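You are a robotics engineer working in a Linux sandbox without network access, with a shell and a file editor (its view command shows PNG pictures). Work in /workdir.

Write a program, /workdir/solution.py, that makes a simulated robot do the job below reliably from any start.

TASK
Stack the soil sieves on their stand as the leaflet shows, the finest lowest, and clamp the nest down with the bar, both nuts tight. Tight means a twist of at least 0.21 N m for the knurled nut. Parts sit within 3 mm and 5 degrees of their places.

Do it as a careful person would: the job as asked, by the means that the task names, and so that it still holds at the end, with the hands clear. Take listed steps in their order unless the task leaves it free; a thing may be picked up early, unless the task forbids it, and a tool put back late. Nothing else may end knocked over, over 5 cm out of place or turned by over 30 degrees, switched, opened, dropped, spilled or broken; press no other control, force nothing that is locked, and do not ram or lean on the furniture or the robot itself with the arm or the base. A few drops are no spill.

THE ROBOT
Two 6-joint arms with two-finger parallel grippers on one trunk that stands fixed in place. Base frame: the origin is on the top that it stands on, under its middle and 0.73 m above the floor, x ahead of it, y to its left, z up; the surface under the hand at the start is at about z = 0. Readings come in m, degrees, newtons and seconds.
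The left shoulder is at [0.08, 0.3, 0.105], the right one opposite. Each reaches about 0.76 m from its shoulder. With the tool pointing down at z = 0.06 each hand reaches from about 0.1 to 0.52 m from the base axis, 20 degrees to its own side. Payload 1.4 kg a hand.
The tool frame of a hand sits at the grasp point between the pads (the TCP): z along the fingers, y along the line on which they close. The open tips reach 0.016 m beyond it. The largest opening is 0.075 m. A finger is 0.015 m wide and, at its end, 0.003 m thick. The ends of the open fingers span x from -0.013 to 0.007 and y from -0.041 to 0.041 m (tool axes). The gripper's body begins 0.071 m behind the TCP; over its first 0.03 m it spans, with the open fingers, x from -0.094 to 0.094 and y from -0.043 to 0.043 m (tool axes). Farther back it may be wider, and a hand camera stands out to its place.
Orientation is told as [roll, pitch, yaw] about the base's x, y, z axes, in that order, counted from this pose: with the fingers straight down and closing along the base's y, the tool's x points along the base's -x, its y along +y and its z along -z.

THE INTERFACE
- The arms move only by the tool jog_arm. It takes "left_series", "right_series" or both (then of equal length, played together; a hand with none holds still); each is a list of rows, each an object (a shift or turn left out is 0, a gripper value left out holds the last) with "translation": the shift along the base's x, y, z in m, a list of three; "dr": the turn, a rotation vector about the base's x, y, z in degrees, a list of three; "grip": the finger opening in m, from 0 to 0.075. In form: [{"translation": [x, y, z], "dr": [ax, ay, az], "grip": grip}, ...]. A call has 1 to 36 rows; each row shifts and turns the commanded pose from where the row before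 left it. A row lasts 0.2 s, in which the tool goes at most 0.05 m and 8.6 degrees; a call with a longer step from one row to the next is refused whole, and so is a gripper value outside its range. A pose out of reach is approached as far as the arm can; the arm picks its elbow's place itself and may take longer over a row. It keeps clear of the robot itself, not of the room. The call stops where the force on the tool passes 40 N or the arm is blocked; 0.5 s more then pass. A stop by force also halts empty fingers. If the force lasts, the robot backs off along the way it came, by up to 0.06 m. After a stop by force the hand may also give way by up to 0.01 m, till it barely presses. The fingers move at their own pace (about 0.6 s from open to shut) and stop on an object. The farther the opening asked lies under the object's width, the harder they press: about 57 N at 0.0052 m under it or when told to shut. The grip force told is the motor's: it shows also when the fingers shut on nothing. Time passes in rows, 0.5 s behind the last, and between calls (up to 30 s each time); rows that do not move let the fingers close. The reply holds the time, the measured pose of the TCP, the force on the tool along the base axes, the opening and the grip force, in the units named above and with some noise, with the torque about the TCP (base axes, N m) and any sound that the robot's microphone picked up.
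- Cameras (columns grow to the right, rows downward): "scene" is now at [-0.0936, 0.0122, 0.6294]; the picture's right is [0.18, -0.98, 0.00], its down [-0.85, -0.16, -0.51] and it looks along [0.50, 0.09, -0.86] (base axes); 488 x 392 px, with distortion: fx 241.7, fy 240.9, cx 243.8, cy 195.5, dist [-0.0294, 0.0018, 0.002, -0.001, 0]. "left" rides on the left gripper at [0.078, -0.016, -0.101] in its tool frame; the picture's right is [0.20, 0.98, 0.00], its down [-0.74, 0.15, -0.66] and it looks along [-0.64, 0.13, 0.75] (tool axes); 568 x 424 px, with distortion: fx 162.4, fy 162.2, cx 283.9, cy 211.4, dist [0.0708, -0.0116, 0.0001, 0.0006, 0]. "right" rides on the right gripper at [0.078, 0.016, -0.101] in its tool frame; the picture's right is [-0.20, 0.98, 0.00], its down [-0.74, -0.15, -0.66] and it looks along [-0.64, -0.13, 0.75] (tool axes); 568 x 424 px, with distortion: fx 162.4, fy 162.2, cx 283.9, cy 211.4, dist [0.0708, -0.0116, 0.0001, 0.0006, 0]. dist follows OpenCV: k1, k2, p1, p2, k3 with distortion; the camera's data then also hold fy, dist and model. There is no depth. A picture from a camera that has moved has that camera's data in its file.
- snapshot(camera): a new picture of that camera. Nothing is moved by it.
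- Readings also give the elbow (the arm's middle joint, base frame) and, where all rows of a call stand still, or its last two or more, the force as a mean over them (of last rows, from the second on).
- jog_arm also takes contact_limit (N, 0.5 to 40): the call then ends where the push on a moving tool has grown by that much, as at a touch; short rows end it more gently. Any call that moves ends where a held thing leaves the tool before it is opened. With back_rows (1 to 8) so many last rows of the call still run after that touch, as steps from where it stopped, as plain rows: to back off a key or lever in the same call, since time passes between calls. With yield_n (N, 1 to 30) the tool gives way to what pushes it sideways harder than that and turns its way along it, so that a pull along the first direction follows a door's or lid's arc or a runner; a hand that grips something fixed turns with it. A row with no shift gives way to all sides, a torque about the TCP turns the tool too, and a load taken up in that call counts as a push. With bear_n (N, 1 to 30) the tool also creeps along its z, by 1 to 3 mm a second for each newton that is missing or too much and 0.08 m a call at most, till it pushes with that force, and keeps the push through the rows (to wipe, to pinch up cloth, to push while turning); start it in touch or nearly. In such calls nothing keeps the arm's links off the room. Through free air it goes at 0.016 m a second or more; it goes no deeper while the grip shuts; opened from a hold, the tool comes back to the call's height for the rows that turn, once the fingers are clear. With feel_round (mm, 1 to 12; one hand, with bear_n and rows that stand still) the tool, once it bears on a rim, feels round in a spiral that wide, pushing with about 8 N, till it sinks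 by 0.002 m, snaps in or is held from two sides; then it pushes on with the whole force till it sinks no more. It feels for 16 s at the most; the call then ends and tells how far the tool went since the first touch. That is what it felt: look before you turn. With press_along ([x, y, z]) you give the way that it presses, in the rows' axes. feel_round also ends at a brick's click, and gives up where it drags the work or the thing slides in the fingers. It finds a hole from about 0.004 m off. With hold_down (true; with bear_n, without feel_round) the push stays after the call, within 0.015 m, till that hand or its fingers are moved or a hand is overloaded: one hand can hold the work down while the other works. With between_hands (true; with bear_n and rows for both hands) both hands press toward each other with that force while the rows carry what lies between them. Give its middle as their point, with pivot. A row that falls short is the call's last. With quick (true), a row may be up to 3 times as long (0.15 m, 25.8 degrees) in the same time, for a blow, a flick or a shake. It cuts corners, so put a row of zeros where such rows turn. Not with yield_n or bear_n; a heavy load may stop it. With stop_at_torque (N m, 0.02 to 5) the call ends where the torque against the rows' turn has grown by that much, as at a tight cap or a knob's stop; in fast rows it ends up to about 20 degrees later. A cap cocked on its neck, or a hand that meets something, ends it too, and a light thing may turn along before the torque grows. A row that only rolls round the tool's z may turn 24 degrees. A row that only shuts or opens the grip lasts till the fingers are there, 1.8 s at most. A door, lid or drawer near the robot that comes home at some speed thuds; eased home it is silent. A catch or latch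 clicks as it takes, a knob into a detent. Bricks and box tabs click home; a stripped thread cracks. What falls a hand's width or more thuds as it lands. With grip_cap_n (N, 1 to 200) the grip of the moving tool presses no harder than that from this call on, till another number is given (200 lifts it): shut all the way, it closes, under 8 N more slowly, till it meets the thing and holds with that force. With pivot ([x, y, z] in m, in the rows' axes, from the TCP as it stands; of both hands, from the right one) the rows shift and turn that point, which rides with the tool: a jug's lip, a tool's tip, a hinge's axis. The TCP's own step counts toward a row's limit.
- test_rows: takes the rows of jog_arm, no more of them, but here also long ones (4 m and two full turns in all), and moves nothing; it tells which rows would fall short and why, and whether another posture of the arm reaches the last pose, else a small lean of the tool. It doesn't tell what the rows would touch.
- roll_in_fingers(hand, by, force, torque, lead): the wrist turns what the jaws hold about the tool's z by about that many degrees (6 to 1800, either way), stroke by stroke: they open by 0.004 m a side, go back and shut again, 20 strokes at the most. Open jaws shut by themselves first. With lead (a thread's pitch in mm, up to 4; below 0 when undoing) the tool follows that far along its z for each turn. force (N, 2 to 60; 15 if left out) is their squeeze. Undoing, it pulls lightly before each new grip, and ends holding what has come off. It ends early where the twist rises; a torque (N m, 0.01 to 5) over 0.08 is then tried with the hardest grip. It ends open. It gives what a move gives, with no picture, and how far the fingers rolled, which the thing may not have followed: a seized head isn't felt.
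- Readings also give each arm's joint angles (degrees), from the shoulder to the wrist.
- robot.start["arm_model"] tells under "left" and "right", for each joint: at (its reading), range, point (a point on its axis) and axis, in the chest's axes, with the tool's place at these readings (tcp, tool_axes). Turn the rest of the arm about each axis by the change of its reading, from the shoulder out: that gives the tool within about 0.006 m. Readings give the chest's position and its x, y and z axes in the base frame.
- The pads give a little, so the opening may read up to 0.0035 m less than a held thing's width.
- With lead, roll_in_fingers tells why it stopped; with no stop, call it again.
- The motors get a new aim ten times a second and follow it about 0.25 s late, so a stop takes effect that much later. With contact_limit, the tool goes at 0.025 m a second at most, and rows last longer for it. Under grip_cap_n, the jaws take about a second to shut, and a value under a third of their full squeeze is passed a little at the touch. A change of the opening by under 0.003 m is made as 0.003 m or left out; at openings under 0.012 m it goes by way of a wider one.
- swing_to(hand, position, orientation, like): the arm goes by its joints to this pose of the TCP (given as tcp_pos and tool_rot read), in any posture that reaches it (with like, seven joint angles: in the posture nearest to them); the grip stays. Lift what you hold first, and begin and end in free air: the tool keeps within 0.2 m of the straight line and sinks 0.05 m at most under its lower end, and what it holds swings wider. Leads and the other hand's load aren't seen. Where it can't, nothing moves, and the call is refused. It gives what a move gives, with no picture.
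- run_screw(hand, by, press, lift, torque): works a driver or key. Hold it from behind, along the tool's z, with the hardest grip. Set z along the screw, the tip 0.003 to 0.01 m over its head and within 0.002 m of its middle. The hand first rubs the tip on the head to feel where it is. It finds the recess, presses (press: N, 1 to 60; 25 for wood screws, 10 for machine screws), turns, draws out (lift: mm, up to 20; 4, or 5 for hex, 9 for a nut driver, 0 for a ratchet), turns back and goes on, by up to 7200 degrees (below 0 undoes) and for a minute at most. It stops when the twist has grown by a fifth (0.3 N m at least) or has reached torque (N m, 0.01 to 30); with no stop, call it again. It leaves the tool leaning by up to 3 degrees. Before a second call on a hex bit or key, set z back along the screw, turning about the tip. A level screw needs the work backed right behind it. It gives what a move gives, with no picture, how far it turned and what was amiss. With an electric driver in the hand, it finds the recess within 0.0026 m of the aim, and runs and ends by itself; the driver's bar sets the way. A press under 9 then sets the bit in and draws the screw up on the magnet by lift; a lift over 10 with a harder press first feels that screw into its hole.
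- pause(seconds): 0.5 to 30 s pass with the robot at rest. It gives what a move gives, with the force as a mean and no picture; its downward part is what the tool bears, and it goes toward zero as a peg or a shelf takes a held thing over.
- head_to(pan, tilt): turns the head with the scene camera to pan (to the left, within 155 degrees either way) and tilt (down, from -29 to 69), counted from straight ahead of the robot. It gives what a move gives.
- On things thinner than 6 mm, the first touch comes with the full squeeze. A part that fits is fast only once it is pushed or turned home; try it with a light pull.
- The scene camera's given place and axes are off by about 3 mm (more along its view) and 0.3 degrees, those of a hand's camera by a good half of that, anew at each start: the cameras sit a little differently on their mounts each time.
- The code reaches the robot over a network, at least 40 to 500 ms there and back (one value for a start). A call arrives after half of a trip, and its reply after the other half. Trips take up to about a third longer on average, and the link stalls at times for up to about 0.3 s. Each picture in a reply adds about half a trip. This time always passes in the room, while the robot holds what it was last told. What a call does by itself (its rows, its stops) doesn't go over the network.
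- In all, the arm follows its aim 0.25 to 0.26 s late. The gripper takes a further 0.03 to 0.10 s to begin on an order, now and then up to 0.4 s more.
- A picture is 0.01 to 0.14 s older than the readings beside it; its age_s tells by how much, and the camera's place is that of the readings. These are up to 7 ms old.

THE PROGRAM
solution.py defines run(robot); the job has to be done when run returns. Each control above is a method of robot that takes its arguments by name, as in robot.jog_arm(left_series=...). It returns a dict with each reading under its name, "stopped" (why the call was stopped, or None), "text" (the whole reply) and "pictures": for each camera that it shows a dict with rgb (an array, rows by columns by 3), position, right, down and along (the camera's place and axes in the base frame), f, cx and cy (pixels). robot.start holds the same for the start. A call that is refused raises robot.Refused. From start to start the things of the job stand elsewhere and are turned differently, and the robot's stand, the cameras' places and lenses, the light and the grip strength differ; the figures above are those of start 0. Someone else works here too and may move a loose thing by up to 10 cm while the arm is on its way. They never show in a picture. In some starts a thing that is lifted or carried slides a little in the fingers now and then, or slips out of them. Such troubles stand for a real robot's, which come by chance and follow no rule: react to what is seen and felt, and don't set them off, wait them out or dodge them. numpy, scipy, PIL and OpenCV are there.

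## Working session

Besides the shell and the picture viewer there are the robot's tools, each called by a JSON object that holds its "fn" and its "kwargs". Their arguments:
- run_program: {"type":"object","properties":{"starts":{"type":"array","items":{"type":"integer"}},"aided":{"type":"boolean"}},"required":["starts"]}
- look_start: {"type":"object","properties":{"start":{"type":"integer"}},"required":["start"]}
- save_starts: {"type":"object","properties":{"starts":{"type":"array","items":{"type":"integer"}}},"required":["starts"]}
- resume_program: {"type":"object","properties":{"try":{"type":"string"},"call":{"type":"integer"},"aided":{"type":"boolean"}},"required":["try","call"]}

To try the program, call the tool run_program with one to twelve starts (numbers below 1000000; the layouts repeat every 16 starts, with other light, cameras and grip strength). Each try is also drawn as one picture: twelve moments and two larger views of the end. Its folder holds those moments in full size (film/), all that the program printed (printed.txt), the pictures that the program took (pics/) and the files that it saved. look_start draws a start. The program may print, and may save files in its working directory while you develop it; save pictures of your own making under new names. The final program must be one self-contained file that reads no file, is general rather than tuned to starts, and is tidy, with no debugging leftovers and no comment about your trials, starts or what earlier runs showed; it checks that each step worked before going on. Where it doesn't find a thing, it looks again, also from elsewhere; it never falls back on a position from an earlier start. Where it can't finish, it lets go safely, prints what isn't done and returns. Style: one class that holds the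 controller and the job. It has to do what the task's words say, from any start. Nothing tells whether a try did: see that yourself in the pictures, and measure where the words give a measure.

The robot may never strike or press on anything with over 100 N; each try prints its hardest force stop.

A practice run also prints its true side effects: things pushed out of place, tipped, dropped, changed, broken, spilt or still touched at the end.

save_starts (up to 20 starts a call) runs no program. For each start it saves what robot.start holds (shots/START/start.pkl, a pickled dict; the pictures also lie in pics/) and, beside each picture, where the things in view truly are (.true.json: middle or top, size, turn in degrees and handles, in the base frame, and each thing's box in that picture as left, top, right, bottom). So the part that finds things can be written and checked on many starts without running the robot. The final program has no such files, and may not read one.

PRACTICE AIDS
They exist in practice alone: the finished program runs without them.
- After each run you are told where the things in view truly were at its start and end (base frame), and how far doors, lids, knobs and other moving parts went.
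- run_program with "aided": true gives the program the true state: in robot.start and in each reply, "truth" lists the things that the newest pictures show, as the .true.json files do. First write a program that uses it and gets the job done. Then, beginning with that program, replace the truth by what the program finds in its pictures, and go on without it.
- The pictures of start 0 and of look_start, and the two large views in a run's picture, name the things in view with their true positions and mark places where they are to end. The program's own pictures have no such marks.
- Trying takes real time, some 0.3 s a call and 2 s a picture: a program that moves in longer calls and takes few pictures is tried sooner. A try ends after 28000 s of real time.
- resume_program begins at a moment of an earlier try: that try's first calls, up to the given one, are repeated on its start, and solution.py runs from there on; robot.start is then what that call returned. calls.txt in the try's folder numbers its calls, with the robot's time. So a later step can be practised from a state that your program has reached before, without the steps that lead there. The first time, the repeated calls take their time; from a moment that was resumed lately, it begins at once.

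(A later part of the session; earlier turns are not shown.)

```bash
cd /workdir; cat src/d_job.py; cat dev/lib.py; cat dev/show.py
```

```text
    # --------------------------------------------------------------------------------------- the job

    def survey(self):
        """Finds the things, and learns each arm's errors from a few looks at the stand."""
        for hand in SIDE:
            self.park(hand)
        self.turn_head(0)
        view = self.look('scene')
        for thing in self.things.values():
            self.seek(view, thing, 2)
        for thing in self.things.values():
            if not thing.known and thing.name != 'packet':
                self.find(thing)
        for hand in SIDE:
            visited = []
            for span in (.36, .3, .26, .24, .24):
                view = self.look_at(hand, self.pose(self.stand)[:3, 3] + (0, 0, .05), span, visited)
                if view:
                    visited.append(view.q)
                    if self.sight(view, self.stand):
                        self.review(view, .4, [self.stand])
            self.park(hand)

    def seat(self, part):
        """The true pose that a part is to take on the stand."""
        return self.pose(self.stand) @ shift(getattr(part, 'rod', 0) * ROD_OFFSET, 0, part.handling.seat)

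    def stance(self, hand, part, place, grip, rise, touching, loaded):
        """The merit of the best way to turn a grip round a part at a place, and the tool's pose for that."""
        tools = place @ turn(Z, np.array([0, 180]) if part.name == 'bar' else np.arange(0, 360, 6)) @ grip
        low, high = self.posture(hand, tools), self.posture(hand, shift(z=rise) @ tools)
        free = np.minimum(self.leeway(hand, low), self.leeway(hand, high))
        if free.max() < 1:
            return -1, None
        tools, low, high, free = (values[free >= 1] for values in (tools, low, high, free))
        room = np.minimum(self.clearance(hand, low, part.handling.opening, (), touching),
                          self.clearance(hand, high, part.handling.opening, (part, inv(grip)), touching))
        merit = np.where(room > .002, np.minimum(free, 10) / 10 + np.minimum(room, .02) / .02, -1) - abs(low[:, 4:]).sum(1) / 1000
        merit -= np.maximum(75 - low[:, 2], 0) / 150
        return merit.max(), tools[merit.argmax()]

    def stance_to_take(self, hand, part, grip):
        return self.stance(hand, part, self.pose(part), grip, .04, [part, *self.nest() * part.mounted], False)

    def stance_to_fit(self, hand, part, grip):
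        return self.stance(hand, part, self.seat(part), grip, part.handling.depth + .01, [self.stand, *self.nest()], True)

    def grips(self, part):
        """The tool's poses in a part's frame that hold it."""
        return [shift(-.005, aside, part.handling.height) @ pointing(0, tilt)
                for tilt in range(20, 50, 4) for aside in {part.handling.aside, -part.handling.aside}]

    def choose(self, part):
        """The hand and the grip that serve best both to take a part and to fit it."""
        plans = [(min(self.stance_to_take(hand, part, grip)[0], self.stance_to_fit(hand, part, grip)[0]) - abs(lean(grip) - 152) / 200, hand, grip)
                 for hand in SIDE for grip in self.grips(part)]
        return max(plans, key=lambda plan: plan[0])

    def take(self, hand, part, grip):
        """Picks a part up and makes sure that it hangs in the fingers."""
        self.park(OTHER[hand])
        grasp = inv(self.pose(part)) @ self.stance_to_take(hand, part, grip)[1]
        self.travel(hand, self.posture(hand, shift(z=.04) @ self.pose(part) @ grasp), part.handling.opening)
        for rise in (.04, .027, 0):
            if rise:
                self.reach(hand, shift(z=rise) @ self.pose(part) @ grasp, .002)
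            elif self.move(hand, self.pose(part) @ grasp, .003, contact_limit=20) and gap(self.tool(hand), self.pose(part) @ grasp)[2] > .004:
                self.reach(hand, shift(z=.03) @ self.pose(part) @ grasp, .004)
                raise RuntimeError(f'the fingers met something over the {part.name}')
            view = self.look(hand)
            if not self.sight(view, part):
                self.reach(hand, shift(z=.04) @ self.pose(part) @ grasp, .004)
                if not self.seek(view, part, .14):
                    self.find(part)
                raise RuntimeError(f'the {part.name} was not where it had been')
            if rise == .04:
                self.review(view, .25, [part])
        self.reach(hand, self.pose(part) @ grasp, .0015)
        self.loads[hand] = Rec(thing=part, pose=inv(self.tool(hand) @ self.mount(hand)) @ self.pose(part), seen=False)
        self.grip(hand, 0)
        part.known = False
        self.move(hand, shift(z=.03) @ self.tool(hand))
        if not self.watch(self.look(hand)):
            raise RuntimeError(f'the {part.name} is not in the fingers')

    def observe(self, hand):
        """Looks at the held part and at the stand with what is on it."""
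        view, part = self.look(hand), self.loads[hand].thing
        if not self.watch(view):
            raise RuntimeError(f'the {part.name} has left the fingers')
        if not self.sight(view, self.stand):
            print('the stand is not as it was')

    def fit_part(self, hand):
        part = self.loads[hand].thing
        merit, tool = self.stance_to_fit(hand, part, inv(self.hold(hand)))
        yaw = turn(Z, heading(inv(self.seat(part)) @ tool @ self.hold(hand)))

        def goal(rise):
            return shift(z=rise) @ self.seat(part) @ yaw @ inv(self.hold(hand))

        def miss():
            return gap(self.tool(hand) @ self.hold(hand), self.seat(part) @ yaw)

        depth = part.handling.depth
        self.travel(hand, self.posture(hand, goal(depth + .01)))
        self.observe(hand)
        for rise, within in ((depth + .004, .0012), (.001, .001)):
            for _ in range(4):
                self.move(hand, goal(rise), .002)
                self.observe(hand)
                print('   miss', miss() * ([1e3] * 3 + [57.3] * 3))
                if norm(miss()[:2]) < within and miss()[2] < rise + .0015:
                    break
        there = inv(self.pose(self.stand)) @ self.tool(hand) @ self.hold(hand)
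        self.grip(hand, part.handling.opening)
        self.loads[hand] = None
        self.assume(part, (*there[:2, 3], 0), .001, part.handling.seat, True)
        self.reach(hand, shift(z=.027) @ self.tool(hand), .004)
        view = self.look(hand)
        self.sight(view, self.stand)
        self.sight(view, part)
import glob,pickle,json,sys,time
exec(compile(''.join(open(f).read() for f in sorted(glob.glob('/workdir/src/[a-d]_*.py'))),'/workdir/solution.py','exec'))
np.set_printoptions(precision=4,suppress=True,linewidth=170)
NAME={'blue sieve':'blue','green sieve':'green','yellow sieve':'yellow','red sieve':'red','clamp bar':'bar','knurled nut':'nut','sieve leaflet':'leaflet','sieve lid':'lid','sieve pan':'pan','sieve stand':'stand','soil bag packet':'packet'}
def truth(s):
    T={}
    for k in (s%16,s%16+16):
      for c in ['scene','left','right']:
        for t in json.load(open(f'/workdir/shots/{k}/pics/000_{c}.true.json'))['things']: T[(NAME[t['name']],tuple(np.round(t['centre'],2)))]=t
    out=[]
    for (n,_),t in T.items():
        x,y,_=t['centre'];yaw=t['yaw']
        if n in('leaflet','packet'): yaw+=90
        W=shift(x,y)@turn(Z,yaw)
        if n=='leaflet': W=W@shift(x=-.092)
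        out.append((n,W))
    return out
def start(s): return pickle.load(open(f'/workdir/shots/{s}/start.pkl','rb'))
def loadlog(pat): return pickle.load(open(glob.glob(f'/workdir/runs/{pat}/log.pkl')[0],'rb'))
def tcp_of(o,h): return frame(o[h+'_tcp_pos'],Rotation.from_euler('xyz',o[h+'_tool_rot'],degrees=True))@DOWN
def oldview(L,i):
    h,p=list(L[i][2]['pictures'].items())[0];v=view_of(p);v.name=h;v.rgb=p['rgb'];o=L[i][2]['last']
    if h!='scene':
        T=inv(v.pose)@tcp_of(o,h);w=o[h+'_gripper_width']
        for s in(-1,1):
            for part in(FINGER_SECTIONS[:3],FINGER_SECTIONS[2:]): hide(v,carry(T,[(x,s*(w/2+y),z) for z,t,a,b in part for x in(a,b) for y in(0,t)]))
        hide(v,carry(T,list(product((.01,-.097),(-.045,.045),(-.064,-.09)))));hide(v,carry(T,list(product((-.015,-.05),(-.03,.03),(-.09,-.17)))))
    return v
def armcov(T0,mm=6,deg=3.5):
    A=np.eye(6);a=T0[:3,3]-[0,-.008,.126];A[:3,3:]=-np.cross(np.eye(3),a);return A@spread(mm/1e3,deg)@A.T
def sheet(ims,cols=4,name='sheet.png'):
    H=max(i.shape[0] for i in ims);W=max(i.shape[1] for i in ims)
    ims=[np.pad(i,((0,H-i.shape[0]),(0,W-i.shape[1]),(0,0))) for i in ims]
    while len(ims)%cols: ims.append(ims[0]*0)
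    cv2.imwrite('/workdir/dev/'+name,np.vstack([np.hstack(ims[i:i+cols]) for i in range(0,len(ims),cols)])[:,:,::-1])
def crop(rgb,uv,O=400,dots=True,flip=True,pad=20):
    c=(uv.min(0)+uv.max(0))/2;S=(uv.max(0)-uv.min(0)).max()+pad;k=O/S*(-1 if flip else 1)
    im=cv2.warpAffine(rgb,np.array([[k,0,O/2-k*c[0]],[0,k,O/2-k*c[1]]]),(O,O),flags=cv2.INTER_CUBIC)
    if dots:
        for a in uv: cv2.circle(im,tuple(np.round(O/2+k*(a-c)).astype(int).tolist()),1,(255,0,255),-1)
    return im
def runlog(n,s='*'):
    D=pickle.load(open(glob.glob('/workdir/runs/%03d_start%s/log.pkl'%(n,s))[0],'rb'));return Rec(**D)
def runview(D,n):
    o=D.log[n-D.n0][2];c,p=list(o['pictures'].items())[0];v=view_of(p);v.camera=c;v.rgb=p['rgb'];v.o=o
    v.hidden=np.unpackbits(o['hidden'])[:v.hidden.size].reshape(v.hidden.shape);return v
def loadck(path):
    j=SieveJob.__new__(SieveJob);vars(j).update(pickle.load(open(path,'rb')))
    for t in j.things.values(): t.kind=KINDS[t.name.split()[0]];t.handling=HANDLING.get(t.name.split()[0])
    return j
EXTRA={5:(.33,-.42),15:(.42,-.5)}
def fake(s):
    class R: pass
    r=R();r.start=start(s);j=SieveJob(r);j.now=dict(j.now);k=0
    for n,W in truth(s):
        if n=='nut': k+=1;n='nut %d'%k
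        j.assume(j.things[n],(W[0,3],W[1,3],heading(W)),.001)
    if k<2: j.assume(j.things['nut 2'],(*EXTRA[s%16],0),.001)
    for h in SIDE: put(j,h,PARKED)
    return j
def put(j,h,q,w=None):
    T=forward(SHOULDER[h],q);j.now[h+'_tcp_pos']=T[:3,3];j.now[h+'_tool_rot']=Rotation.from_matrix((T@DOWN)[:3,:3]).as_euler('xyz',degrees=True)
    if w is not None: j.now[h+'_gripper_width']=w
# show.py run n [n ...] : pictures with fitted edges; options: -r raw, -f full
exec(open('/workdir/dev/lib.py').read())
opt=[a for a in sys.argv[1:] if a[0]=='-'];args=[a for a in sys.argv[1:] if a[0]!='-']
D=runlog(*args[0].split(':')[:1] and [int(args[0].split(':')[0])]+args[0].split(':')[1:]);ims=[];COL=[(255,0,255),(0,255,255),(255,128,0),(0,255,0),(255,255,255),(255,255,0)]
O=int(([a[2:] for a in opt if a[1]=='s']+[640])[0]);cols=int(([a[2:] for a in opt if a[1]=='c']+[2])[0])
for n in map(int,args[1:]):
    v=runview(D,n);Fs=[F for F in D.fits if F['n']==n and F.get('px') is not None and 'name' in F]
    uv=np.array([[0,0],v.rgb.shape[1::-1]]) if '-f' in opt or not Fs else Fs[0]['px']
    c=(uv.min(0)+uv.max(0))/2;S=(uv.max(0)-uv.min(0)).max()+(0 if '-f' in opt else 40);k=O/S*(1 if v.camera=='scene' else -1)
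    im=cv2.warpAffine(v.rgb,np.array([[k,0,O/2-k*c[0]],[0,k,O/2-k*c[1]]]),(O,O),flags=cv2.INTER_CUBIC)
    if '-g' in opt: im=(255*(im/255.)**.6).astype(np.uint8)
    if '-b' in opt: ims.append(im.copy())
    if '-r' not in opt:
      for F,col in zip(Fs,COL*3):
        for a in F['px']: cv2.circle(im,tuple(np.round(O/2+k*(a-c)).astype(int).tolist()),1,col,-1)
    cv2.putText(im,str(n),(5,20),0,.7,(255,255,255),2);ims.append(im)
sheet(ims,min(cols,len(ims)))
```

```bash
cd /workdir; cat dev/s1.py; ls runs/022_start6 runs/025_start6 | head -60; cat dev/plan.py; cat dev/lay.py
```

```text
def script(j,p):
    j.load('/workdir/runs/024_start6/ck_237.pkl');h='right';t=j.things['nut 2']
    grip=shift(-.003,0,.0195)@pointing(0,28)
    tool=lambda a,rise: shift(*j.seat(t)[:3,3])@shift(z=rise)@turn(Z,a)@grip
    hi,lo=90,-25
    def say(): print('   ', [(b['centre'],b['yaw'],b['tilt']) for b in p.truth['knurled nut'][-2:] if b['centre'][2]>.1],p.truth['sieve stand'][-1]['centre'],p.truth['sieve stand'][-1]['yaw'],'az %.1f'%heading(j.tool(h)@DOWN))
    def sweep(a,b,r0,r1,**k):
        n=int(abs(a-b)/8)+1;return j.follow(h,j.posture(h,tool(np.linspace(a,b,n+1)[1:],np.linspace(r0,r1,n+1)[1:])),**k)
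    r=-.004;j.loads[h]=None
    for k in range(26):
        j.grip(h,.048);sweep(heading(j.tool(h)@DOWN),hi,r,r);j.grip(h,0)
        why=sweep(hi,lo,r,r-.0004,stop_at_torque=.3);j.look(h);say()
        r=[b['centre'][2] for b in p.truth['knurled nut'][-2:] if b['centre'][2]>.1][-1]-.201
        j.mark('nut')
        if why: print(j.now['text']);break
runs/022_start6:
calls.txt
ck_196.pkl
ck_200.pkl
film
film.png
log.pkl
out.txt
pics
printed.txt
solution.py

runs/025_start6:
calls.txt
ck_242.pkl
ck_247.pkl
ck_252.pkl
ck_257.pkl
ck_262.pkl
ck_267.pkl
ck_272.pkl
ck_277.pkl
ck_282.pkl
ck_287.pkl
ck_292.pkl
ck_297.pkl
ck_302.pkl
ck_307.pkl
ck_312.pkl
ck_317.pkl
ck_322.pkl
ck_327.pkl
ck_332.pkl
ck_337.pkl
ck_342.pkl
ck_347.pkl
ck_352.pkl
ck_357.pkl
ck_362.pkl
film
film.png
log.pkl
out.txt
pics
printed.txt
solution.py
exec(open('/workdir/dev/lib.py').read())
for s in range(16):
    j=fake(s);print('---',s,j.state[j.stand.slots].round(2))
    for n in ('pan',*SIEVES,'lid','bar','nut 1','nut 2'):
        t=j.things[n];out=[]
        for rod in ((-1,1) if 'nut' in n else (0,)):
          t.rod=rod
          for h in SIDE:
            a=b=''
            for tilt in range(0,52,4):
                G=[shift(-.005,sd,t.handling.height)@pointing(0,tilt) for sd in {t.handling.aside,-t.handling.aside}]
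                f=lambda m:'.' if m<0 else str(min(9,int(m*5)))
                a+=f(max(j.stance_to_take(h,t,g)[0] for g in G));b+=f(max(j.stance_to_fit(h,t,g)[0] for g in G))
            out.append('%s %s>%s'%(h[0],a,b))
        print('%6s'%n,j.state[t.slots].round(2),*out)
        if 'nut' not in n: j.assume(t,(0,0,0),.001,t.handling.seat,True)
import json,glob,pickle,cv2,numpy as np,sys
ims=[]
for s in range(16):
    T={}
    for c in ['scene','left','right']:
        for t in json.load(open(f'shots/{s}/pics/000_{c}.true.json'))['things']:
            T[(t['name'],tuple(t['centre']))]=t
    st=pickle.load(open(f'shots/{s}/start.pkl','rb'))
    print('---',s,st['head pan, tilt'],st['left_tcp_pos'],st['right_tcp_pos'],st['pictures']['scene']['position'],st['pictures']['scene']['f'],st['chest position'])
    for k,t in sorted(T.items()): print('   ',t['name'],t['centre'],t['size'],t['yaw'],t['foot_top_z'])
    ims.append(st['pictures']['scene']['rgb'])
for k in range(4):
    g=np.vstack([np.hstack([cv2.resize(ims[k*4+i*2+j],None,fx=2,fy=2,interpolation=cv2.INTER_CUBIC) for j in range(2)]) for i in range(2)])
    cv2.imwrite(f'dev/scene{k}.png',g[:,:,::-1])
```

View /workdir/start0/pics/000_scene.png

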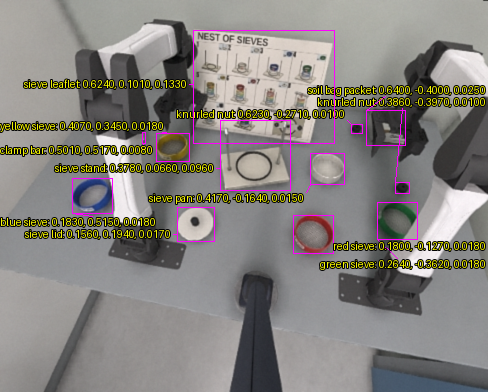

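```bash
cd /workdir; for r in 021 022 023 024; do echo "=== $r"; sed -n '/^def script/,$p' runs/${r}_start6/solution.py; done; echo; cat runs/024_start6/out.txt | head -70
```

```text
=== 021
def script(j,p):
    j.load('/workdir/runs/019_start6/ck_103.pkl')
    for n in (*SIEVES[2:],'lid','bar'):
        t=j.things[n]
        for k in range(3):
            try:
                for h in SIDE: j.park(h)
                if n=='bar': j.mark('lid')
                m,h,g=j.choose(t);j.take(h,t,g);break
            except RuntimeError as e: print('ERR',e)
        if n!='bar': j.fit_part(h);j.mark(n)
    j.mark('bar')
    merit, tool = j.stance_to_fit(h, t, inv(j.hold(h)));print(merit)
    yaw = turn(Z, heading(inv(j.seat(t)) @ tool @ j.hold(h)))
    goal=lambda rise: shift(z=rise) @ j.seat(t) @ yaw @ inv(j.hold(h))
    j.travel(h,j.posture(h,goal(t.handling.depth+.012)));j.observe(h);j.move(h,goal(t.handling.depth+.005));j.observe(h);j.mark('bar')
    j.look('scene')
    o=OTHER[h];seen=[]
    for k in range(2):
        v=j.look_at(o,j.pose(j.stand)[:3,3]+(0,0,.19),.2,seen)
        if v: seen.append(v.q);j.sight(v,j.stand)
=== 022
def script(j,p):
    j.load('/workdir/runs/021_start6/ck_187.pkl');h='left';t=j.things['bar']
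    yaw = turn(Z, 180*round(heading(inv(j.seat(t)) @ j.tool(h) @ j.hold(h))/180))
    goal=lambda rise: shift(z=rise) @ j.seat(t) @ yaw @ inv(j.hold(h))
    miss=lambda: gap(j.tool(h) @ j.hold(h), j.seat(t) @ yaw)
    def say(): b=p.truth['clamp bar'][-1];print('   miss', (miss() * ([1e3] * 3 + [57.3] * 3)).round(2),b['centre'],b['yaw'],b['tilt'])
    d=t.handling.depth
    j.observe(h);say()
    for k in range(6):
        j.move(h,goal(d+.004),.002);j.observe(h);say()
        if norm(miss()[:2])+.078*abs(miss()[5])<.0007: break
    j.move(h,goal(d-.004),.001);j.observe(h);say();j.mark('bar')
    if miss()[2]<d-.002:
        j.move(h,goal(.001),.002,contact_limit=20);j.observe(h);say()
        j.grip(h,.06);j.move(h,shift(z=.03)@j.tool(h));j.mark('bar')
=== 023
def script(j,p):
    j.load('/workdir/runs/022_start6/ck_200.pkl');h='left';t=j.things['bar']
    j.loads[h]=None;j.assume(t,(0,0,0),.0005,t.handling.seat,True)
    v=j.look(h);j.sight(v,j.stand);j.sight(v,t)
    t=j.things['nut 2'];t.rod=-1
    for k in range(3):
        try:
            for h in SIDE: j.park(h)
            m,h,g=j.choose(t);j.take(h,t,g);break
        except RuntimeError as e: print('ERR',e)
    j.mark('nut')
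    merit, tool = j.stance_to_fit(h, t, inv(j.hold(h)));print(merit)
    yaw = turn(Z, heading(inv(j.seat(t)) @ tool @ j.hold(h)))
    goal=lambda rise: shift(z=rise) @ j.seat(t) @ yaw @ inv(j.hold(h))
    miss=lambda: gap(j.tool(h) @ j.hold(h), j.seat(t) @ yaw)
    def say(): print('   miss', (miss() * ([1e3] * 3 + [57.3] * 3)).round(2),[(b['centre'],b['yaw'],b['tilt']) for b in p.truth['knurled nut'][-2:] if b['centre'][2]>.1])
    j.travel(h,j.posture(h,goal(.016)));j.observe(h);say()
    for r in (.011,.007,.004):
        j.move(h,goal(r),.002);j.observe(h);say()
    j.mark('nut')
=== 024
def script(j,p):
    j.load('/workdir/runs/023_start6/ck_220.pkl');h='right';t=j.things['nut 2']
    grip=inv(j.hold(h));grip=turn(Z,-heading(grip@DOWN))@grip
    tool=lambda a,rise: shift(*j.seat(t)[:3,3])@shift(z=rise)@turn(Z,a)@grip
    A=np.arange(-180,180,5);q=j.posture(h,tool(A,0));ok=j.leeway(h,q)>2
    room=np.full(len(A),-1.);room[ok]=j.clearance(h,q[ok],.05,(),[j.stand,*j.nest()])
    print(A[ok],room[ok]);A=A[room>.008];hi,lo=A.max(),A.min();now=heading(j.tool(h)@DOWN);print(hi,lo,now)
    def say(): print('   miss', ((j.tool(h)@j.hold(h))[:3,3]-j.seat(t)[:3,3]).round(4)*1e3 if j.loads[h] else '',[(b['centre'],b['yaw'],b['tilt']) for b in p.truth['knurled nut'][-2:] if b['centre'][2]>.1],p.truth['sieve stand'][-1]['centre'],p.truth['sieve stand'][-1]['yaw'])
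    def sweep(a,b,r0,r1,**k):
        n=int(abs(a-b)/7)+1;return j.follow(h,j.posture(h,tool(np.linspace(a,b,n+1)[1:],np.linspace(r0,r1,n+1)[1:])),**k)
    j.move(h,tool(now,.012));sweep(now,hi,.012,.016);j.observe(h);say()
    for r in (.011,.007,.004,0,-.003):
        j.move(h,tool(hi,r),.002);j.observe(h);say()
    j.mark('nut')
    mid=(hi+lo)/2
    sweep(hi,mid,-.003,-.003);j.observe(h);say()
    sweep(mid,lo,-.003,-.003);j.observe(h);say()
    j.mark('nut')
    j.move(h,shift(z=.004)@j.tool(h),.001);j.observe(h);say()
    j.move(h,shift(z=.003)@j.tool(h),.001);j.observe(h);say()

[-25 -20 -15 -10  -5   0   5  10  15  20  25  30  35  40  45  50  55  60  65  70  75  80  85  90] [0.0196 0.0196 0.0196 0.0196 0.0196 0.0196 0.0196 0.0196 0.0196 0.0196 0.0196 0.0196 0.0196 0.0196 0.0196 0.0196 0.0196 0.0196 0.0196 0.0196 0.0196 0.0196 0.0196 0.0196]
90 -25 30.236611096368573
  #221 jog_ r 3 t362.7 [0.3895, -0.0907, 0.232] F [-3.5, -2.6, -3.7] T [0.03, -0.02, -0.01] w 0.0306 53.9   
  #222 jog_ r 10 t365.3 [0.399, -0.0921, 0.2319] F [-4.3, -1.0, -4.0] T [0.1, -0.2, -0.04] w 0.0306 54.0   
  @223 r watch nut 2 True sc 0.95 ev 29 su 0.1 d [-0.   0.  -0.3  0.2 -0.  -0. ] [ 4.4 -0.4 18.7] lean 1.4
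  @223 r sight stand True sc 0.67 ev 493 su 2.8 d [-0.2 -1.1  0.5  0.1 -0.3  0.5] [ 0.3883 -0.0196 90.0856]
   miss [ 6.4  2.9 17.9] [([0.395, -0.092, 0.218], -169.0, 1)] [0.39, -0.018, 0.096] 90.0
  #224 jog_ r 6 t367.8 [0.3926, -0.0933, 0.2255] F [-3.1, -1.9, -3.6] T [0.09, -0.09, -0.01] w 0.0306 54.3   
  @225 r watch nut 2 True sc 0.95 ev 29 su 0.1 d [-0.   0.  -0.3  0.1 -0.  -0. ] [ 4.4 -0.4 18.7] lean 0.4
  @225 r sight stand True sc 0.67 ev 492 su 3.8 d [ 1.   0.1  1.8  0.  -0.   0.3] [ 0.3883 -0.0196 90.0796]
   miss [-0.3  0.9 11.8] [([0.389, -0.095, 0.212], -169.0, 1)] [0.39, -0.018, 0.096] 90.0
  #226 jog_ r 4 t369.8 [0.3891, -0.0951, 0.2185] F [4.7, 2.6, 2.7] T [0.01, 0.01, 0.0] w 0.0306 54.5   
  @227 r watch nut 2 True sc 0.95 ev 29 su 0.1 d [-0.   0.  -0.3  0.2 -0.  -0. ] [ 4.5 -0.3 18.8] lean 1.5
  @227 r sight stand True sc 0.68 ev 508 su 2.0 d [ 0.   0.7  1.1  0.1 -0.2  0. ] [ 0.3883 -0.0196 90.0734]
   miss [-4.2 -1.4  4.9] [([0.386, -0.097, 0.205], -169.0, 2)] [0.39, -0.018, 0.096] 90.0
  #228 jog_ r 3 t371.6 [0.3906, -0.0948, 0.2168] F [5.6, 1.7, 4.0] T [0.0, 0.02, 0.06] w 0.0306 54.6   
  @229 r watch nut 2 True sc 0.92 ev 26 su 0.3 d [-0.1  0.1 -0.5 -0.1  0.   0. ] [ 4.5 -0.2 18.8] lean 0.6
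  @229 r sight stand True sc 0.67 ev 503 su 0.5 d [-0.1  0.3  0.6  0.1 -0.1  0.1] [ 0.3883 -0.0196 90.0709]
   miss [-2.5 -1.2  2.8] [([0.387, -0.096, 0.202], -169.0, 1)] [0.39, -0.018, 0.096] 90.0
  #230 jog_ r 3 t373.5 [0.3916, -0.0935, 0.2143] F [5.5, 1.7, 3.4] T [-0.03, 0.05, 0.04] w 0.0306 53.9   
  @231 r watch nut 2 True sc 0.94 ev 23 su 0.2 d [-0.1  0.1 -0.4 -0.   0.   0. ] [ 4.6 -0.2 18.8] lean 0.4
  @231 r sight stand True sc 0.66 ev 495 su 1.3 d [ 0.6 -0.4  0.9  0.1 -0.   0.1] [ 0.3883 -0.0196 90.0697]
   miss [-1.2 -0.   0.3] [([0.388, -0.096, 0.2], -169.0, 1)] [0.39, -0.018, 0.096] 90.0
  #232 jog_ r 3 t375.3 [0.3928, -0.0938, 0.2111] F [4.5, 1.8, 3.9] T [-0.15, 0.52, 0.02] w 0.0304 53.9   
  @233 r watch nut 2 True sc 0.92 ev 23 su 0.2 d [-0.   0.1 -0.3 -0.2  0.   0. ] [ 4.6 -0.2 18.8] lean 0.2
  @233 r sight stand True sc 0.66 ev 486 su 0.5 d [ 0.1 -0.4  0.5  0.1 -0.1  0.1] [ 0.3883 -0.0196 90.0685]
   miss [ 0.1 -0.4 -2.9] [([0.39, -0.096, 0.197], -169.0, 0)] [0.39, -0.018, 0.096] 90.0
== MARK nut 233 real 27 [([0.39, -0.018, 0.096], 0), ([0.39, -0.096, 0.197], 0)]
  #234 jog_ r 10 t378.5 [0.3872, -0.0911, 0.2151] F [3.6, 1.2, 2.8] T [0.05, 0.26, 0.02] w 0.0304 53.5   
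  @235 r watch nut 2 True sc 0.94 ev 29 su 0.1 d [-0.1 -0.  -0.4  0.  -0.  -0. ] [ 4.6 -0.2 18.8] lean 0.1
  @235 r sight stand True sc 0.59 ev 573 su 1.8 d [ 1.2 -0.6 -0.4  0.4  0.   0.3] [ 0.3883 -0.0195 90.0722]
   miss [-0.8 -0.1 -3.2] [([0.39, -0.096, 0.197], 134.0, 0)] [0.39, -0.018, 0.096] 90.0
  #236 jog_ r 10 t381.8 [0.3857, -0.0843, 0.2144] F [-2.3, -4.8, -4.8] T [0.38, -0.01, 0.02] w 0.0304 53.7   
  @237 r watch nut 2 True sc 0.93 ev 29 su 0.5 d [-0.   0.  -0.4 -0.5  0.1  0.1] [ 4.5 -0.2 18.9] lean 0.8
  @237 r sight stand True sc 0.52 ev 389 su 3.7 d [ 0.6 -1.2 -0.3  0.2 -0.7  0. ] [ 0.3883 -0.0194 90.0716]
   miss [-1.5  1.2 -3.5] [([0.39, -0.096, 0.197], 77.0, 0)] [0.39, -0.018, 0.096] 90.0
== MARK nut 237 real 51 [([0.39, -0.018, 0.096], 0), ([0.39, -0.096, 0.197], 0)]
  #238 jog_ r 6 t384.2 [0.3857, -0.0846, 0.2153] F [-4.3, -6.5, -14.1] T [0.75, -0.53, 0.03] w 0.0304 54.1   
  @239 r watch nut 2 True sc 0.93 ev 29 su 0.7 d [-0.1  0.1 -0.6 -0.5  0.1  0.1] [ 4.3 -0.3 19. ] lean 1.0
  @239 r sight stand True sc 0.53 ev 385 su 3.6 d [ 0.6  1.2 -1.5 -0.1  0.3  0.1] [ 0.3883 -0.0194 90.071 ]
   miss [-1.6  0.5 -3. ] [([0.39, -0.096, 0.197], 76.0, 0)] [0.39, -0.018, 0.096] 90.0
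  #240 jog_ r 5 t386.4 [0.3857, -0.0844, 0.2155] F [-4.2, -7.4, -14.2] T [0.87, -0.47, 0.04] w 0.0304 54.1   
  @241 r watch nut 2 True sc 0.92 ev 29 su 0.8 d [-0.1  0.  -0.4 -0.7  0.1  0.1] [ 4.2 -0.2 18.9] lean 1.3
  @241 r sight stand True sc 0.54 ev 385 su 2.6 d [-0.1  0.4  0.2  0.  -0.6 -0.1] [ 0.3883 -0.0194 90.0702]
   miss [-1.8  0.9 -2.6] [([0.39, -0.096, 0.197], 76.0, 0)] [0.39, -0.018, 0.096] 90.0
left [ 0.3  0.4  0.  -0.8 -1.4 -0.7] [0.  0.2 0.1 0.2 0.2 0. ] [-1.   0.4  0.7] base [ -6.1   0.3  -0.5   1.  -17.3   1.4] sd [0.5 0.3 0.5 0.2 0.1 0.2] [0.6 0.6 0.9]
right [-0.6  0.4 -0.5  3.3  3.8 -1.5] [0.  0.3 0.3 0.5 0.6 0. ] [-1.7  0.8  1.3] base [ 11.3  -8.2  -2.6  -8.8 -13.2  -3.2] sd [0.5 0.3 0.5 0.2 0.1 0.2] [0.6 0.5 1. ]
leaflet True [ 0.5255 -0.0524  0.    ] -0.2 [0.0041 0.0042 1.2369]
stand True [ 0.3883 -0.0194  0.    ] 90.1 [0.0016 0.0016 0.2305]
packet True [ 0.6322 -0.5109  0.    ] 1.3 [0.0057 0.0057 5.0237]
lid True [ 0.388  -0.0184  0.153 ] 90.1 [0.0004 0.0005 0.    ]
blue True [ 0.3893 -0.0185  0.041 ] 90.1 [0.0004 0.0004 0.    ]
green True [ 0.3886 -0.0189  0.069 ] 90.1 [0.0004 0.0004 0.    ]
yellow True [ 0.389  -0.0186  0.097 ] 90.1 [0.0004 0.0005 0.    ]
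red True [ 0.3881 -0.0189  0.125 ] 90.1 [0.0004 0.0005 0.    ]
pan True [ 0.3889 -0.0184  0.018 ] 90.1 [0.0004 0.0004 0.    ]
nut 1 True [ 0.4973 -0.3525  0.    ] 0.0 [0.002  0.0019 0.    ]
nut 2 False [ 0.4323 -0.3627  0.    ] 0.0 [0.002  0.0018 0.    ]
bar True [ 0.3884 -0.0185  0.164 ] 89.9 [0.0004 0.0003 0.1676]
```

```bash
cd /workdir; cat runs/025_start6/out.txt | grep -v "^==" | cut -c1-210 | sed -n '60,175p'
```

```text
    [([0.39, -0.096, 0.192], 144.0, 0)] [0.39, -0.018, 0.096] 90.0 az -24.5
  #298 jog_ r 1 t502.5 [0.3889, -0.0861, 0.2103] F [-2.0, -2.5, -2.3] T [0.03, 0.02, 0.03] w 0.0483 0.1   
  #299 jog_ r 16 t506.3 [0.3941, -0.092, 0.2064] F [-5.6, -1.1, -2.8] T [-0.03, -0.09, -0.04] w 0.0483 0.1   
  #300 jog_ r 1 t507.8 [0.3937, -0.0923, 0.2059] F [1.4, 0.5, 3.1] T [-0.15, 0.07, -0.08] w 0.0308 54.3   
  #301 jog_ r 16 t511.6 [0.3884, -0.0863, 0.2096] F [-4.4, -4.0, -5.9] T [0.26, -0.51, 0.11] w 0.0308 53.8   {'stop_at_torque': 0.3}
    [([0.39, -0.096, 0.191], 29.0, 0)] [0.39, -0.018, 0.096] 90.0 az -25.0
  #303 jog_ r 1 t512.8 [0.3883, -0.0867, 0.2099] F [-0.6, -1.7, 0.4] T [0.01, 0.01, 0.0] w 0.0478 0.1   
  #304 jog_ r 16 t516.6 [0.3951, -0.0922, 0.2044] F [-4.6, -2.2, -3.8] T [-0.04, -0.07, -0.06] w 0.0478 0.1   
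  #305 jog_ r 1 t517.6 [0.3936, -0.0924, 0.2043] F [-4.8, -1.3, -0.5] T [-0.04, -0.03, -0.05] w 0.0311 53.9   
  #306 jog_ r 16 t521.4 [0.3877, -0.0857, 0.2086] F [-1.6, -3.1, -1.0] T [0.09, -0.01, 0.07] w 0.0311 53.3   {'stop_at_torque': 0.3}
    [([0.39, -0.096, 0.191], -88.0, 0)] [0.39, -0.018, 0.096] 90.0 az -24.2
  #308 jog_ r 1 t522.6 [0.3881, -0.0866, 0.2081] F [2.9, 2.1, 3.0] T [0.02, 0.03, 0.02] w 0.0481 0.1   
  #309 jog_ r 16 t526.4 [0.3944, -0.0917, 0.2058] F [-3.9, -1.3, -2.8] T [-0.02, -0.02, 0.0] w 0.0481 0.1   
  #310 jog_ r 1 t527.4 [0.3932, -0.0915, 0.2056] F [1.3, 1.0, 2.9] T [-0.18, 0.27, -0.03] w 0.0311 54.3   
  #311 jog_ r 16 t531.2 [0.3891, -0.0871, 0.2093] F [-4.3, -4.1, -2.9] T [0.12, -0.25, 0.08] w 0.0311 54.2   {'stop_at_torque': 0.3}
    [([0.39, -0.096, 0.191], 158.0, 0)] [0.39, -0.018, 0.096] 90.0 az -24.7
  #313 jog_ r 1 t532.4 [0.3888, -0.0873, 0.2086] F [1.7, 0.9, 2.2] T [0.02, 0.04, 0.04] w 0.0481 0.0   
  #314 jog_ r 16 t536.2 [0.3951, -0.0917, 0.2056] F [-4.9, -2.4, -3.2] T [0.0, -0.07, -0.06] w 0.0481 0.1   
  #315 jog_ r 1 t537.9 [0.3933, -0.0914, 0.2055] F [-2.5, -1.7, -0.3] T [-0.03, 0.23, -0.02] w 0.0306 53.8   
  #316 jog_ r 16 t541.7 [0.3882, -0.0862, 0.2097] F [-0.4, -0.3, 1.9] T [0.18, 0.06, 0.08] w 0.0306 53.9   {'stop_at_torque': 0.3}
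    [([0.39, -0.096, 0.19], 47.0, 0)] [0.39, -0.018, 0.096] 90.0 az -24.2
  #318 jog_ r 1 t543.0 [0.3887, -0.0859, 0.2085] F [-3.1, -2.1, -3.7] T [0.05, 0.01, 0.04] w 0.0485 0.0   
  #319 jog_ r 16 t546.9 [0.3938, -0.0921, 0.2044] F [-4.2, -1.2, -2.8] T [0.01, -0.04, -0.01] w 0.0485 0.1   
  #320 jog_ r 1 t548.8 [0.3933, -0.0915, 0.2034] F [-4.3, -0.7, 0.0] T [0.05, -0.1, -0.05] w 0.0301 53.7   
  #321 jog_ r 16 t552.6 [0.388, -0.0857, 0.2073] F [-2.7, -4.6, -3.6] T [0.36, -0.01, 0.06] w 0.0301 54.5   {'stop_at_torque': 0.3}
    [([0.39, -0.096, 0.19], -68.0, 0)] [0.39, -0.018, 0.096] 90.0 az -24.9
  #323 jog_ r 1 t553.8 [0.3871, -0.0871, 0.2077] F [-0.9, -1.1, -0.4] T [-0.01, 0.05, -0.01] w 0.0483 0.1   
  #324 jog_ r 16 t557.6 [0.3943, -0.0916, 0.2045] F [-4.6, -1.8, -1.7] T [0.01, -0.01, 0.03] w 0.0483 0.1   
  #325 jog_ r 1 t558.6 [0.3935, -0.0918, 0.2039] F [-1.6, -0.7, 0.0] T [0.16, -0.35, -0.04] w 0.0306 54.4   
  #326 jog_ r 16 t562.4 [0.3885, -0.0859, 0.2076] F [-3.5, -4.6, -3.6] T [0.28, -0.06, 0.04] w 0.0306 53.9   {'stop_at_torque': 0.3}
    [([0.39, -0.096, 0.189], 176.0, 0)] [0.39, -0.018, 0.096] 90.0 az -25.1
  #328 jog_ r 1 t563.6 [0.3889, -0.0862, 0.2077] F [0.2, 0.0, 1.0] T [0.04, 0.05, 0.01] w 0.0476 0.0   
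  #329 jog_ r 16 t567.4 [0.3944, -0.0913, 0.203] F [-4.2, -2.0, -3.6] T [0.01, -0.07, -0.05] w 0.0476 0.0   
  #330 jog_ r 1 t568.4 [0.3936, -0.0911, 0.203] F [-3.5, -1.6, 0.3] T [-0.06, -0.03, 0.05] w 0.0308 53.7   
  #331 jog_ r 16 t572.2 [0.3893, -0.0866, 0.2073] F [-3.7, -3.4, -2.4] T [0.16, -0.2, 0.1] w 0.0308 54.1   {'stop_at_torque': 0.3}
    [([0.39, -0.096, 0.189], 60.0, 0)] [0.39, -0.018, 0.096] 90.0 az -24.7
  #333 jog_ r 1 t573.4 [0.3892, -0.0878, 0.2068] F [1.4, 1.1, 4.2] T [0.05, 0.02, 0.06] w 0.0478 0.1   
  #334 jog_ r 16 t577.2 [0.3942, -0.091, 0.2028] F [-3.8, -1.7, -3.7] T [-0.01, -0.02, -0.01] w 0.0478 0.1   
  #335 jog_ r 1 t578.2 [0.3933, -0.091, 0.2032] F [2.1, 2.1, 3.7] T [-0.18, 0.29, -0.03] w 0.0311 54.3   
  #336 jog_ r 16 t582.0 [0.389, -0.0863, 0.207] F [-1.1, -1.9, -0.9] T [-0.17, 0.36, 0.01] w 0.0311 53.6   {'stop_at_torque': 0.3}
    [([0.39, -0.096, 0.189], -53.0, 0)] [0.39, -0.018, 0.096] 90.0 az -24.0
  #338 jog_ r 1 t583.2 [0.3893, -0.0862, 0.207] F [-2.0, -2.2, -1.1] T [0.04, -0.04, -0.02] w 0.0481 0.1   
  #339 jog_ r 16 t587.0 [0.3949, -0.092, 0.2022] F [-4.9, -0.8, -3.7] T [0.01, -0.03, -0.04] w 0.0481 0.1   
  #340 jog_ r 1 t588.5 [0.3932, -0.0911, 0.2012] F [-5.4, -2.3, -0.2] T [0.26, -0.45, -0.01] w 0.0306 53.3   
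  #341 jog_ r 16 t595.5 [0.388, -0.0856, 0.2054] F [-0.6, -5.2, -0.6] T [0.33, 0.2, 0.15] w 0.0306 53.9   {'stop_at_torque': 0.3}
    [([0.39, -0.096, 0.188], -167.0, 0)] [0.39, -0.018, 0.096] 90.0 az -24.4
  #343 jog_ r 1 t596.6 [0.386, -0.0909, 0.2062] F [-0.8, -3.0, 0.3] T [0.11, 0.05, 0.06] w 0.0476 0.0   
  #344 jog_ r 16 t600.5 [0.3949, -0.0899, 0.2026] F [-4.2, -0.8, -3.1] T [-0.03, -0.06, -0.03] w 0.0476 0.0   
  #345 jog_ r 1 t602.1 [0.3939, -0.0899, 0.2027] F [-6.5, -1.7, 0.0] T [0.26, -0.65, -0.01] w 0.0301 53.7   
  #346 jog_ r 16 t605.9 [0.3902, -0.0866, 0.2067] F [-1.6, -4.6, -2.6] T [0.13, 0.13, 0.05] w 0.0301 53.5   {'stop_at_torque': 0.3}
    [([0.39, -0.096, 0.188], 79.0, 0)] [0.39, -0.018, 0.096] 90.0 az -25.0
  #348 jog_ r 1 t607.1 [0.3903, -0.0862, 0.2065] F [-2.3, -3.4, -2.8] T [0.05, -0.04, 0.01] w 0.0481 0.1   
  #349 jog_ r 16 t610.9 [0.3937, -0.0908, 0.202] F [-4.4, -0.7, -3.3] T [-0.04, 0.0, -0.06] w 0.0481 0.1   
  #350 jog_ r 1 t611.9 [0.3932, -0.0903, 0.2014] F [3.8, 1.5, 5.6] T [-0.11, 0.17, 0.02] w 0.0306 54.3   
  #351 jog_ r 16 t617.3 [0.3891, -0.0861, 0.2053] F [-1.3, -4.2, -2.7] T [0.01, 0.21, 0.15] w 0.0306 54.3   {'stop_at_torque': 0.3}
    [([0.39, -0.096, 0.188], -35.0, 0)] [0.39, -0.018, 0.096] 90.0 az -24.1
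  #353 jog_ r 1 t618.5 [0.3869, -0.0905, 0.2061] F [-2.6, -3.1, -1.0] T [-0.09, 0.06, 0.04] w 0.0483 0.1   
  #354 jog_ r 16 t622.3 [0.3948, -0.0894, 0.2017] F [-3.5, -0.2, -2.0] T [0.0, -0.02, -0.03] w 0.0485 0.1   
  #355 jog_ r 1 t623.3 [0.3938, -0.0893, 0.2012] F [-4.2, -1.5, 1.1] T [0.09, -0.54, -0.04] w 0.0311 54.1   
  #356 jog_ r 16 t628.7 [0.3904, -0.0864, 0.2056] F [-1.6, -6.4, -5.2] T [0.43, -0.27, 0.08] w 0.0311 54.4   {'stop_at_torque': 0.3}
    [([0.39, -0.096, 0.187], -148.0, 0)] [0.39, -0.018, 0.096] 90.0 az -25.1
  #358 jog_ r 1 t629.9 [0.3884, -0.0897, 0.2062] F [-1.5, -3.0, -2.0] T [-0.09, 0.01, 0.01] w 0.0478 0.0   
  #359 jog_ r 16 t633.7 [0.395, -0.0887, 0.2003] F [-4.8, -1.7, -2.9] T [-0.01, 0.01, -0.01] w 0.0481 0.1   
  #360 jog_ r 1 t634.7 [0.3934, -0.0883, 0.1999] F [2.2, 0.5, 0.5] T [-0.1, 0.15, 0.0] w 0.0311 53.9   
  #361 jog_ r 16 t637.0 [0.3927, -0.0876, 0.2029] F [-3.9, -2.6, -5.2] T [0.28, -0.37, -0.13] w 0.0311 53.4 stopped in row 6 (right hand): the torque grew by the amount asked; th  {'stop_at_torque': 0.3}
    [([0.39, -0.096, 0.187], 177.0, 0)] [0.39, -0.018, 0.096] 90.0 az 53.2
time_s: 637.0
left_tcp_pos: [0.2859, 0.3014, 0.4533]
left_tool_rot: [-0.2, -80.7, 1.5]
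left_force: [-0.4, 1.1, -0.4]
left_torque: [-0.01, 0.01, 0.02]
left_gripper_width: 0.0598
left_finger_force: 0.1
left_joint angles: [1.8, -35.7, 0.0, 80.5, 54.5, 93.0, 0.5]
left_elbow: [-0.074, 0.3041, 0.319]
right_tcp_pos: [0.3927, -0.0876, 0.2029]
right_tool_rot: [-4.3, -30.5, 56.2]
right_force: [-3.9, -2.6, -5.2]
right_torque: [0.28, -0.37, -0.13]
right_gripper_width: 0.0311
right_finger_force: 53.4
right_joint angles: [31.4, 10.4, 0.0, 77.8, 62.0, 81.7, -21.4]
right_elbow: [0.1181, -0.2651, 0.3648]
right joints allow a turn about the tool's z of: [140.0, -90.0]
chest position: [0.0, 0.0001, 0.1051]
chest axes: [[1.0, 0.0, 0.0], [0.0, 1.0, 0.0], [0.0, 0.0, 1.0]]
head pan, tilt: [-0.1, 55.9]
stopped in row 6 (right hand): the torque grew by the amount asked; the commanded pose is now the measured one
left [ 0.3  0.4  0.  -0.8 -1.4 -0.7] [0.  0.2 0.1 0.2 0.2 0. ] [-1.   0.4  0.7] base [ -6.1   0.3  -0.5   1.  -17.3   1.4] sd [0.5 0.3 0.5 0.2 0.1 0.2] [0.6 0.6 0.9]
right [-0.6  0.4 -0.5  3.3  3.8 -1.5] [0.  0.3 0.3 0.4 0.6 0. ] [-1.6  0.8  1.2] base [ 11.4  -8.1  -2.5  -8.8 -13.2  -3.2] sd [0.5 0.3 0.5 0.2 0.1 0.2] [0.6 0.6 1. ]
leaflet True [ 0.5255 -0.0524  0.    ] -0.2 [0.0041 0.0042 1.237 ]
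stand True [ 0.3883 -0.0194  0.    ] 90.1 [0.0017 0.0016 0.231 ]
packet True [ 0.6322 -0.5109  0.    ] 1.3 [0.0057 0.0057 5.0237]
lid True [ 0.388  -0.0185  0.153 ] 90.1 [0.0004 0.0005 0.    ]
blue True [ 0.3893 -0.0185  0.041 ] 90.1 [0.0004 0.0004 0.    ]
green True [ 0.3886 -0.019   0.069 ] 90.1 [0.0004 0.0004 0.    ]
yellow True [ 0.389  -0.0186  0.097 ] 90.1 [0.0004 0.0005 0.    ]
red True [ 0.3881 -0.0189  0.125 ] 90.1 [0.0004 0.0005 0.    ]
pan True [ 0.3889 -0.0185  0.018 ] 90.1 [0.0004 0.0004 0.    ]
nut 1 True [ 0.4973 -0.3525  0.    ] 0.0 [0.002  0.0019 0.    ]
nut 2 False [ 0.4323 -0.3626  0.    ] 0.0 [0.002  0.0018 0.    ]
bar True [ 0.3884 -0.0185  0.164 ] 89.9 [0.0004 0.0003 0.1677]
```

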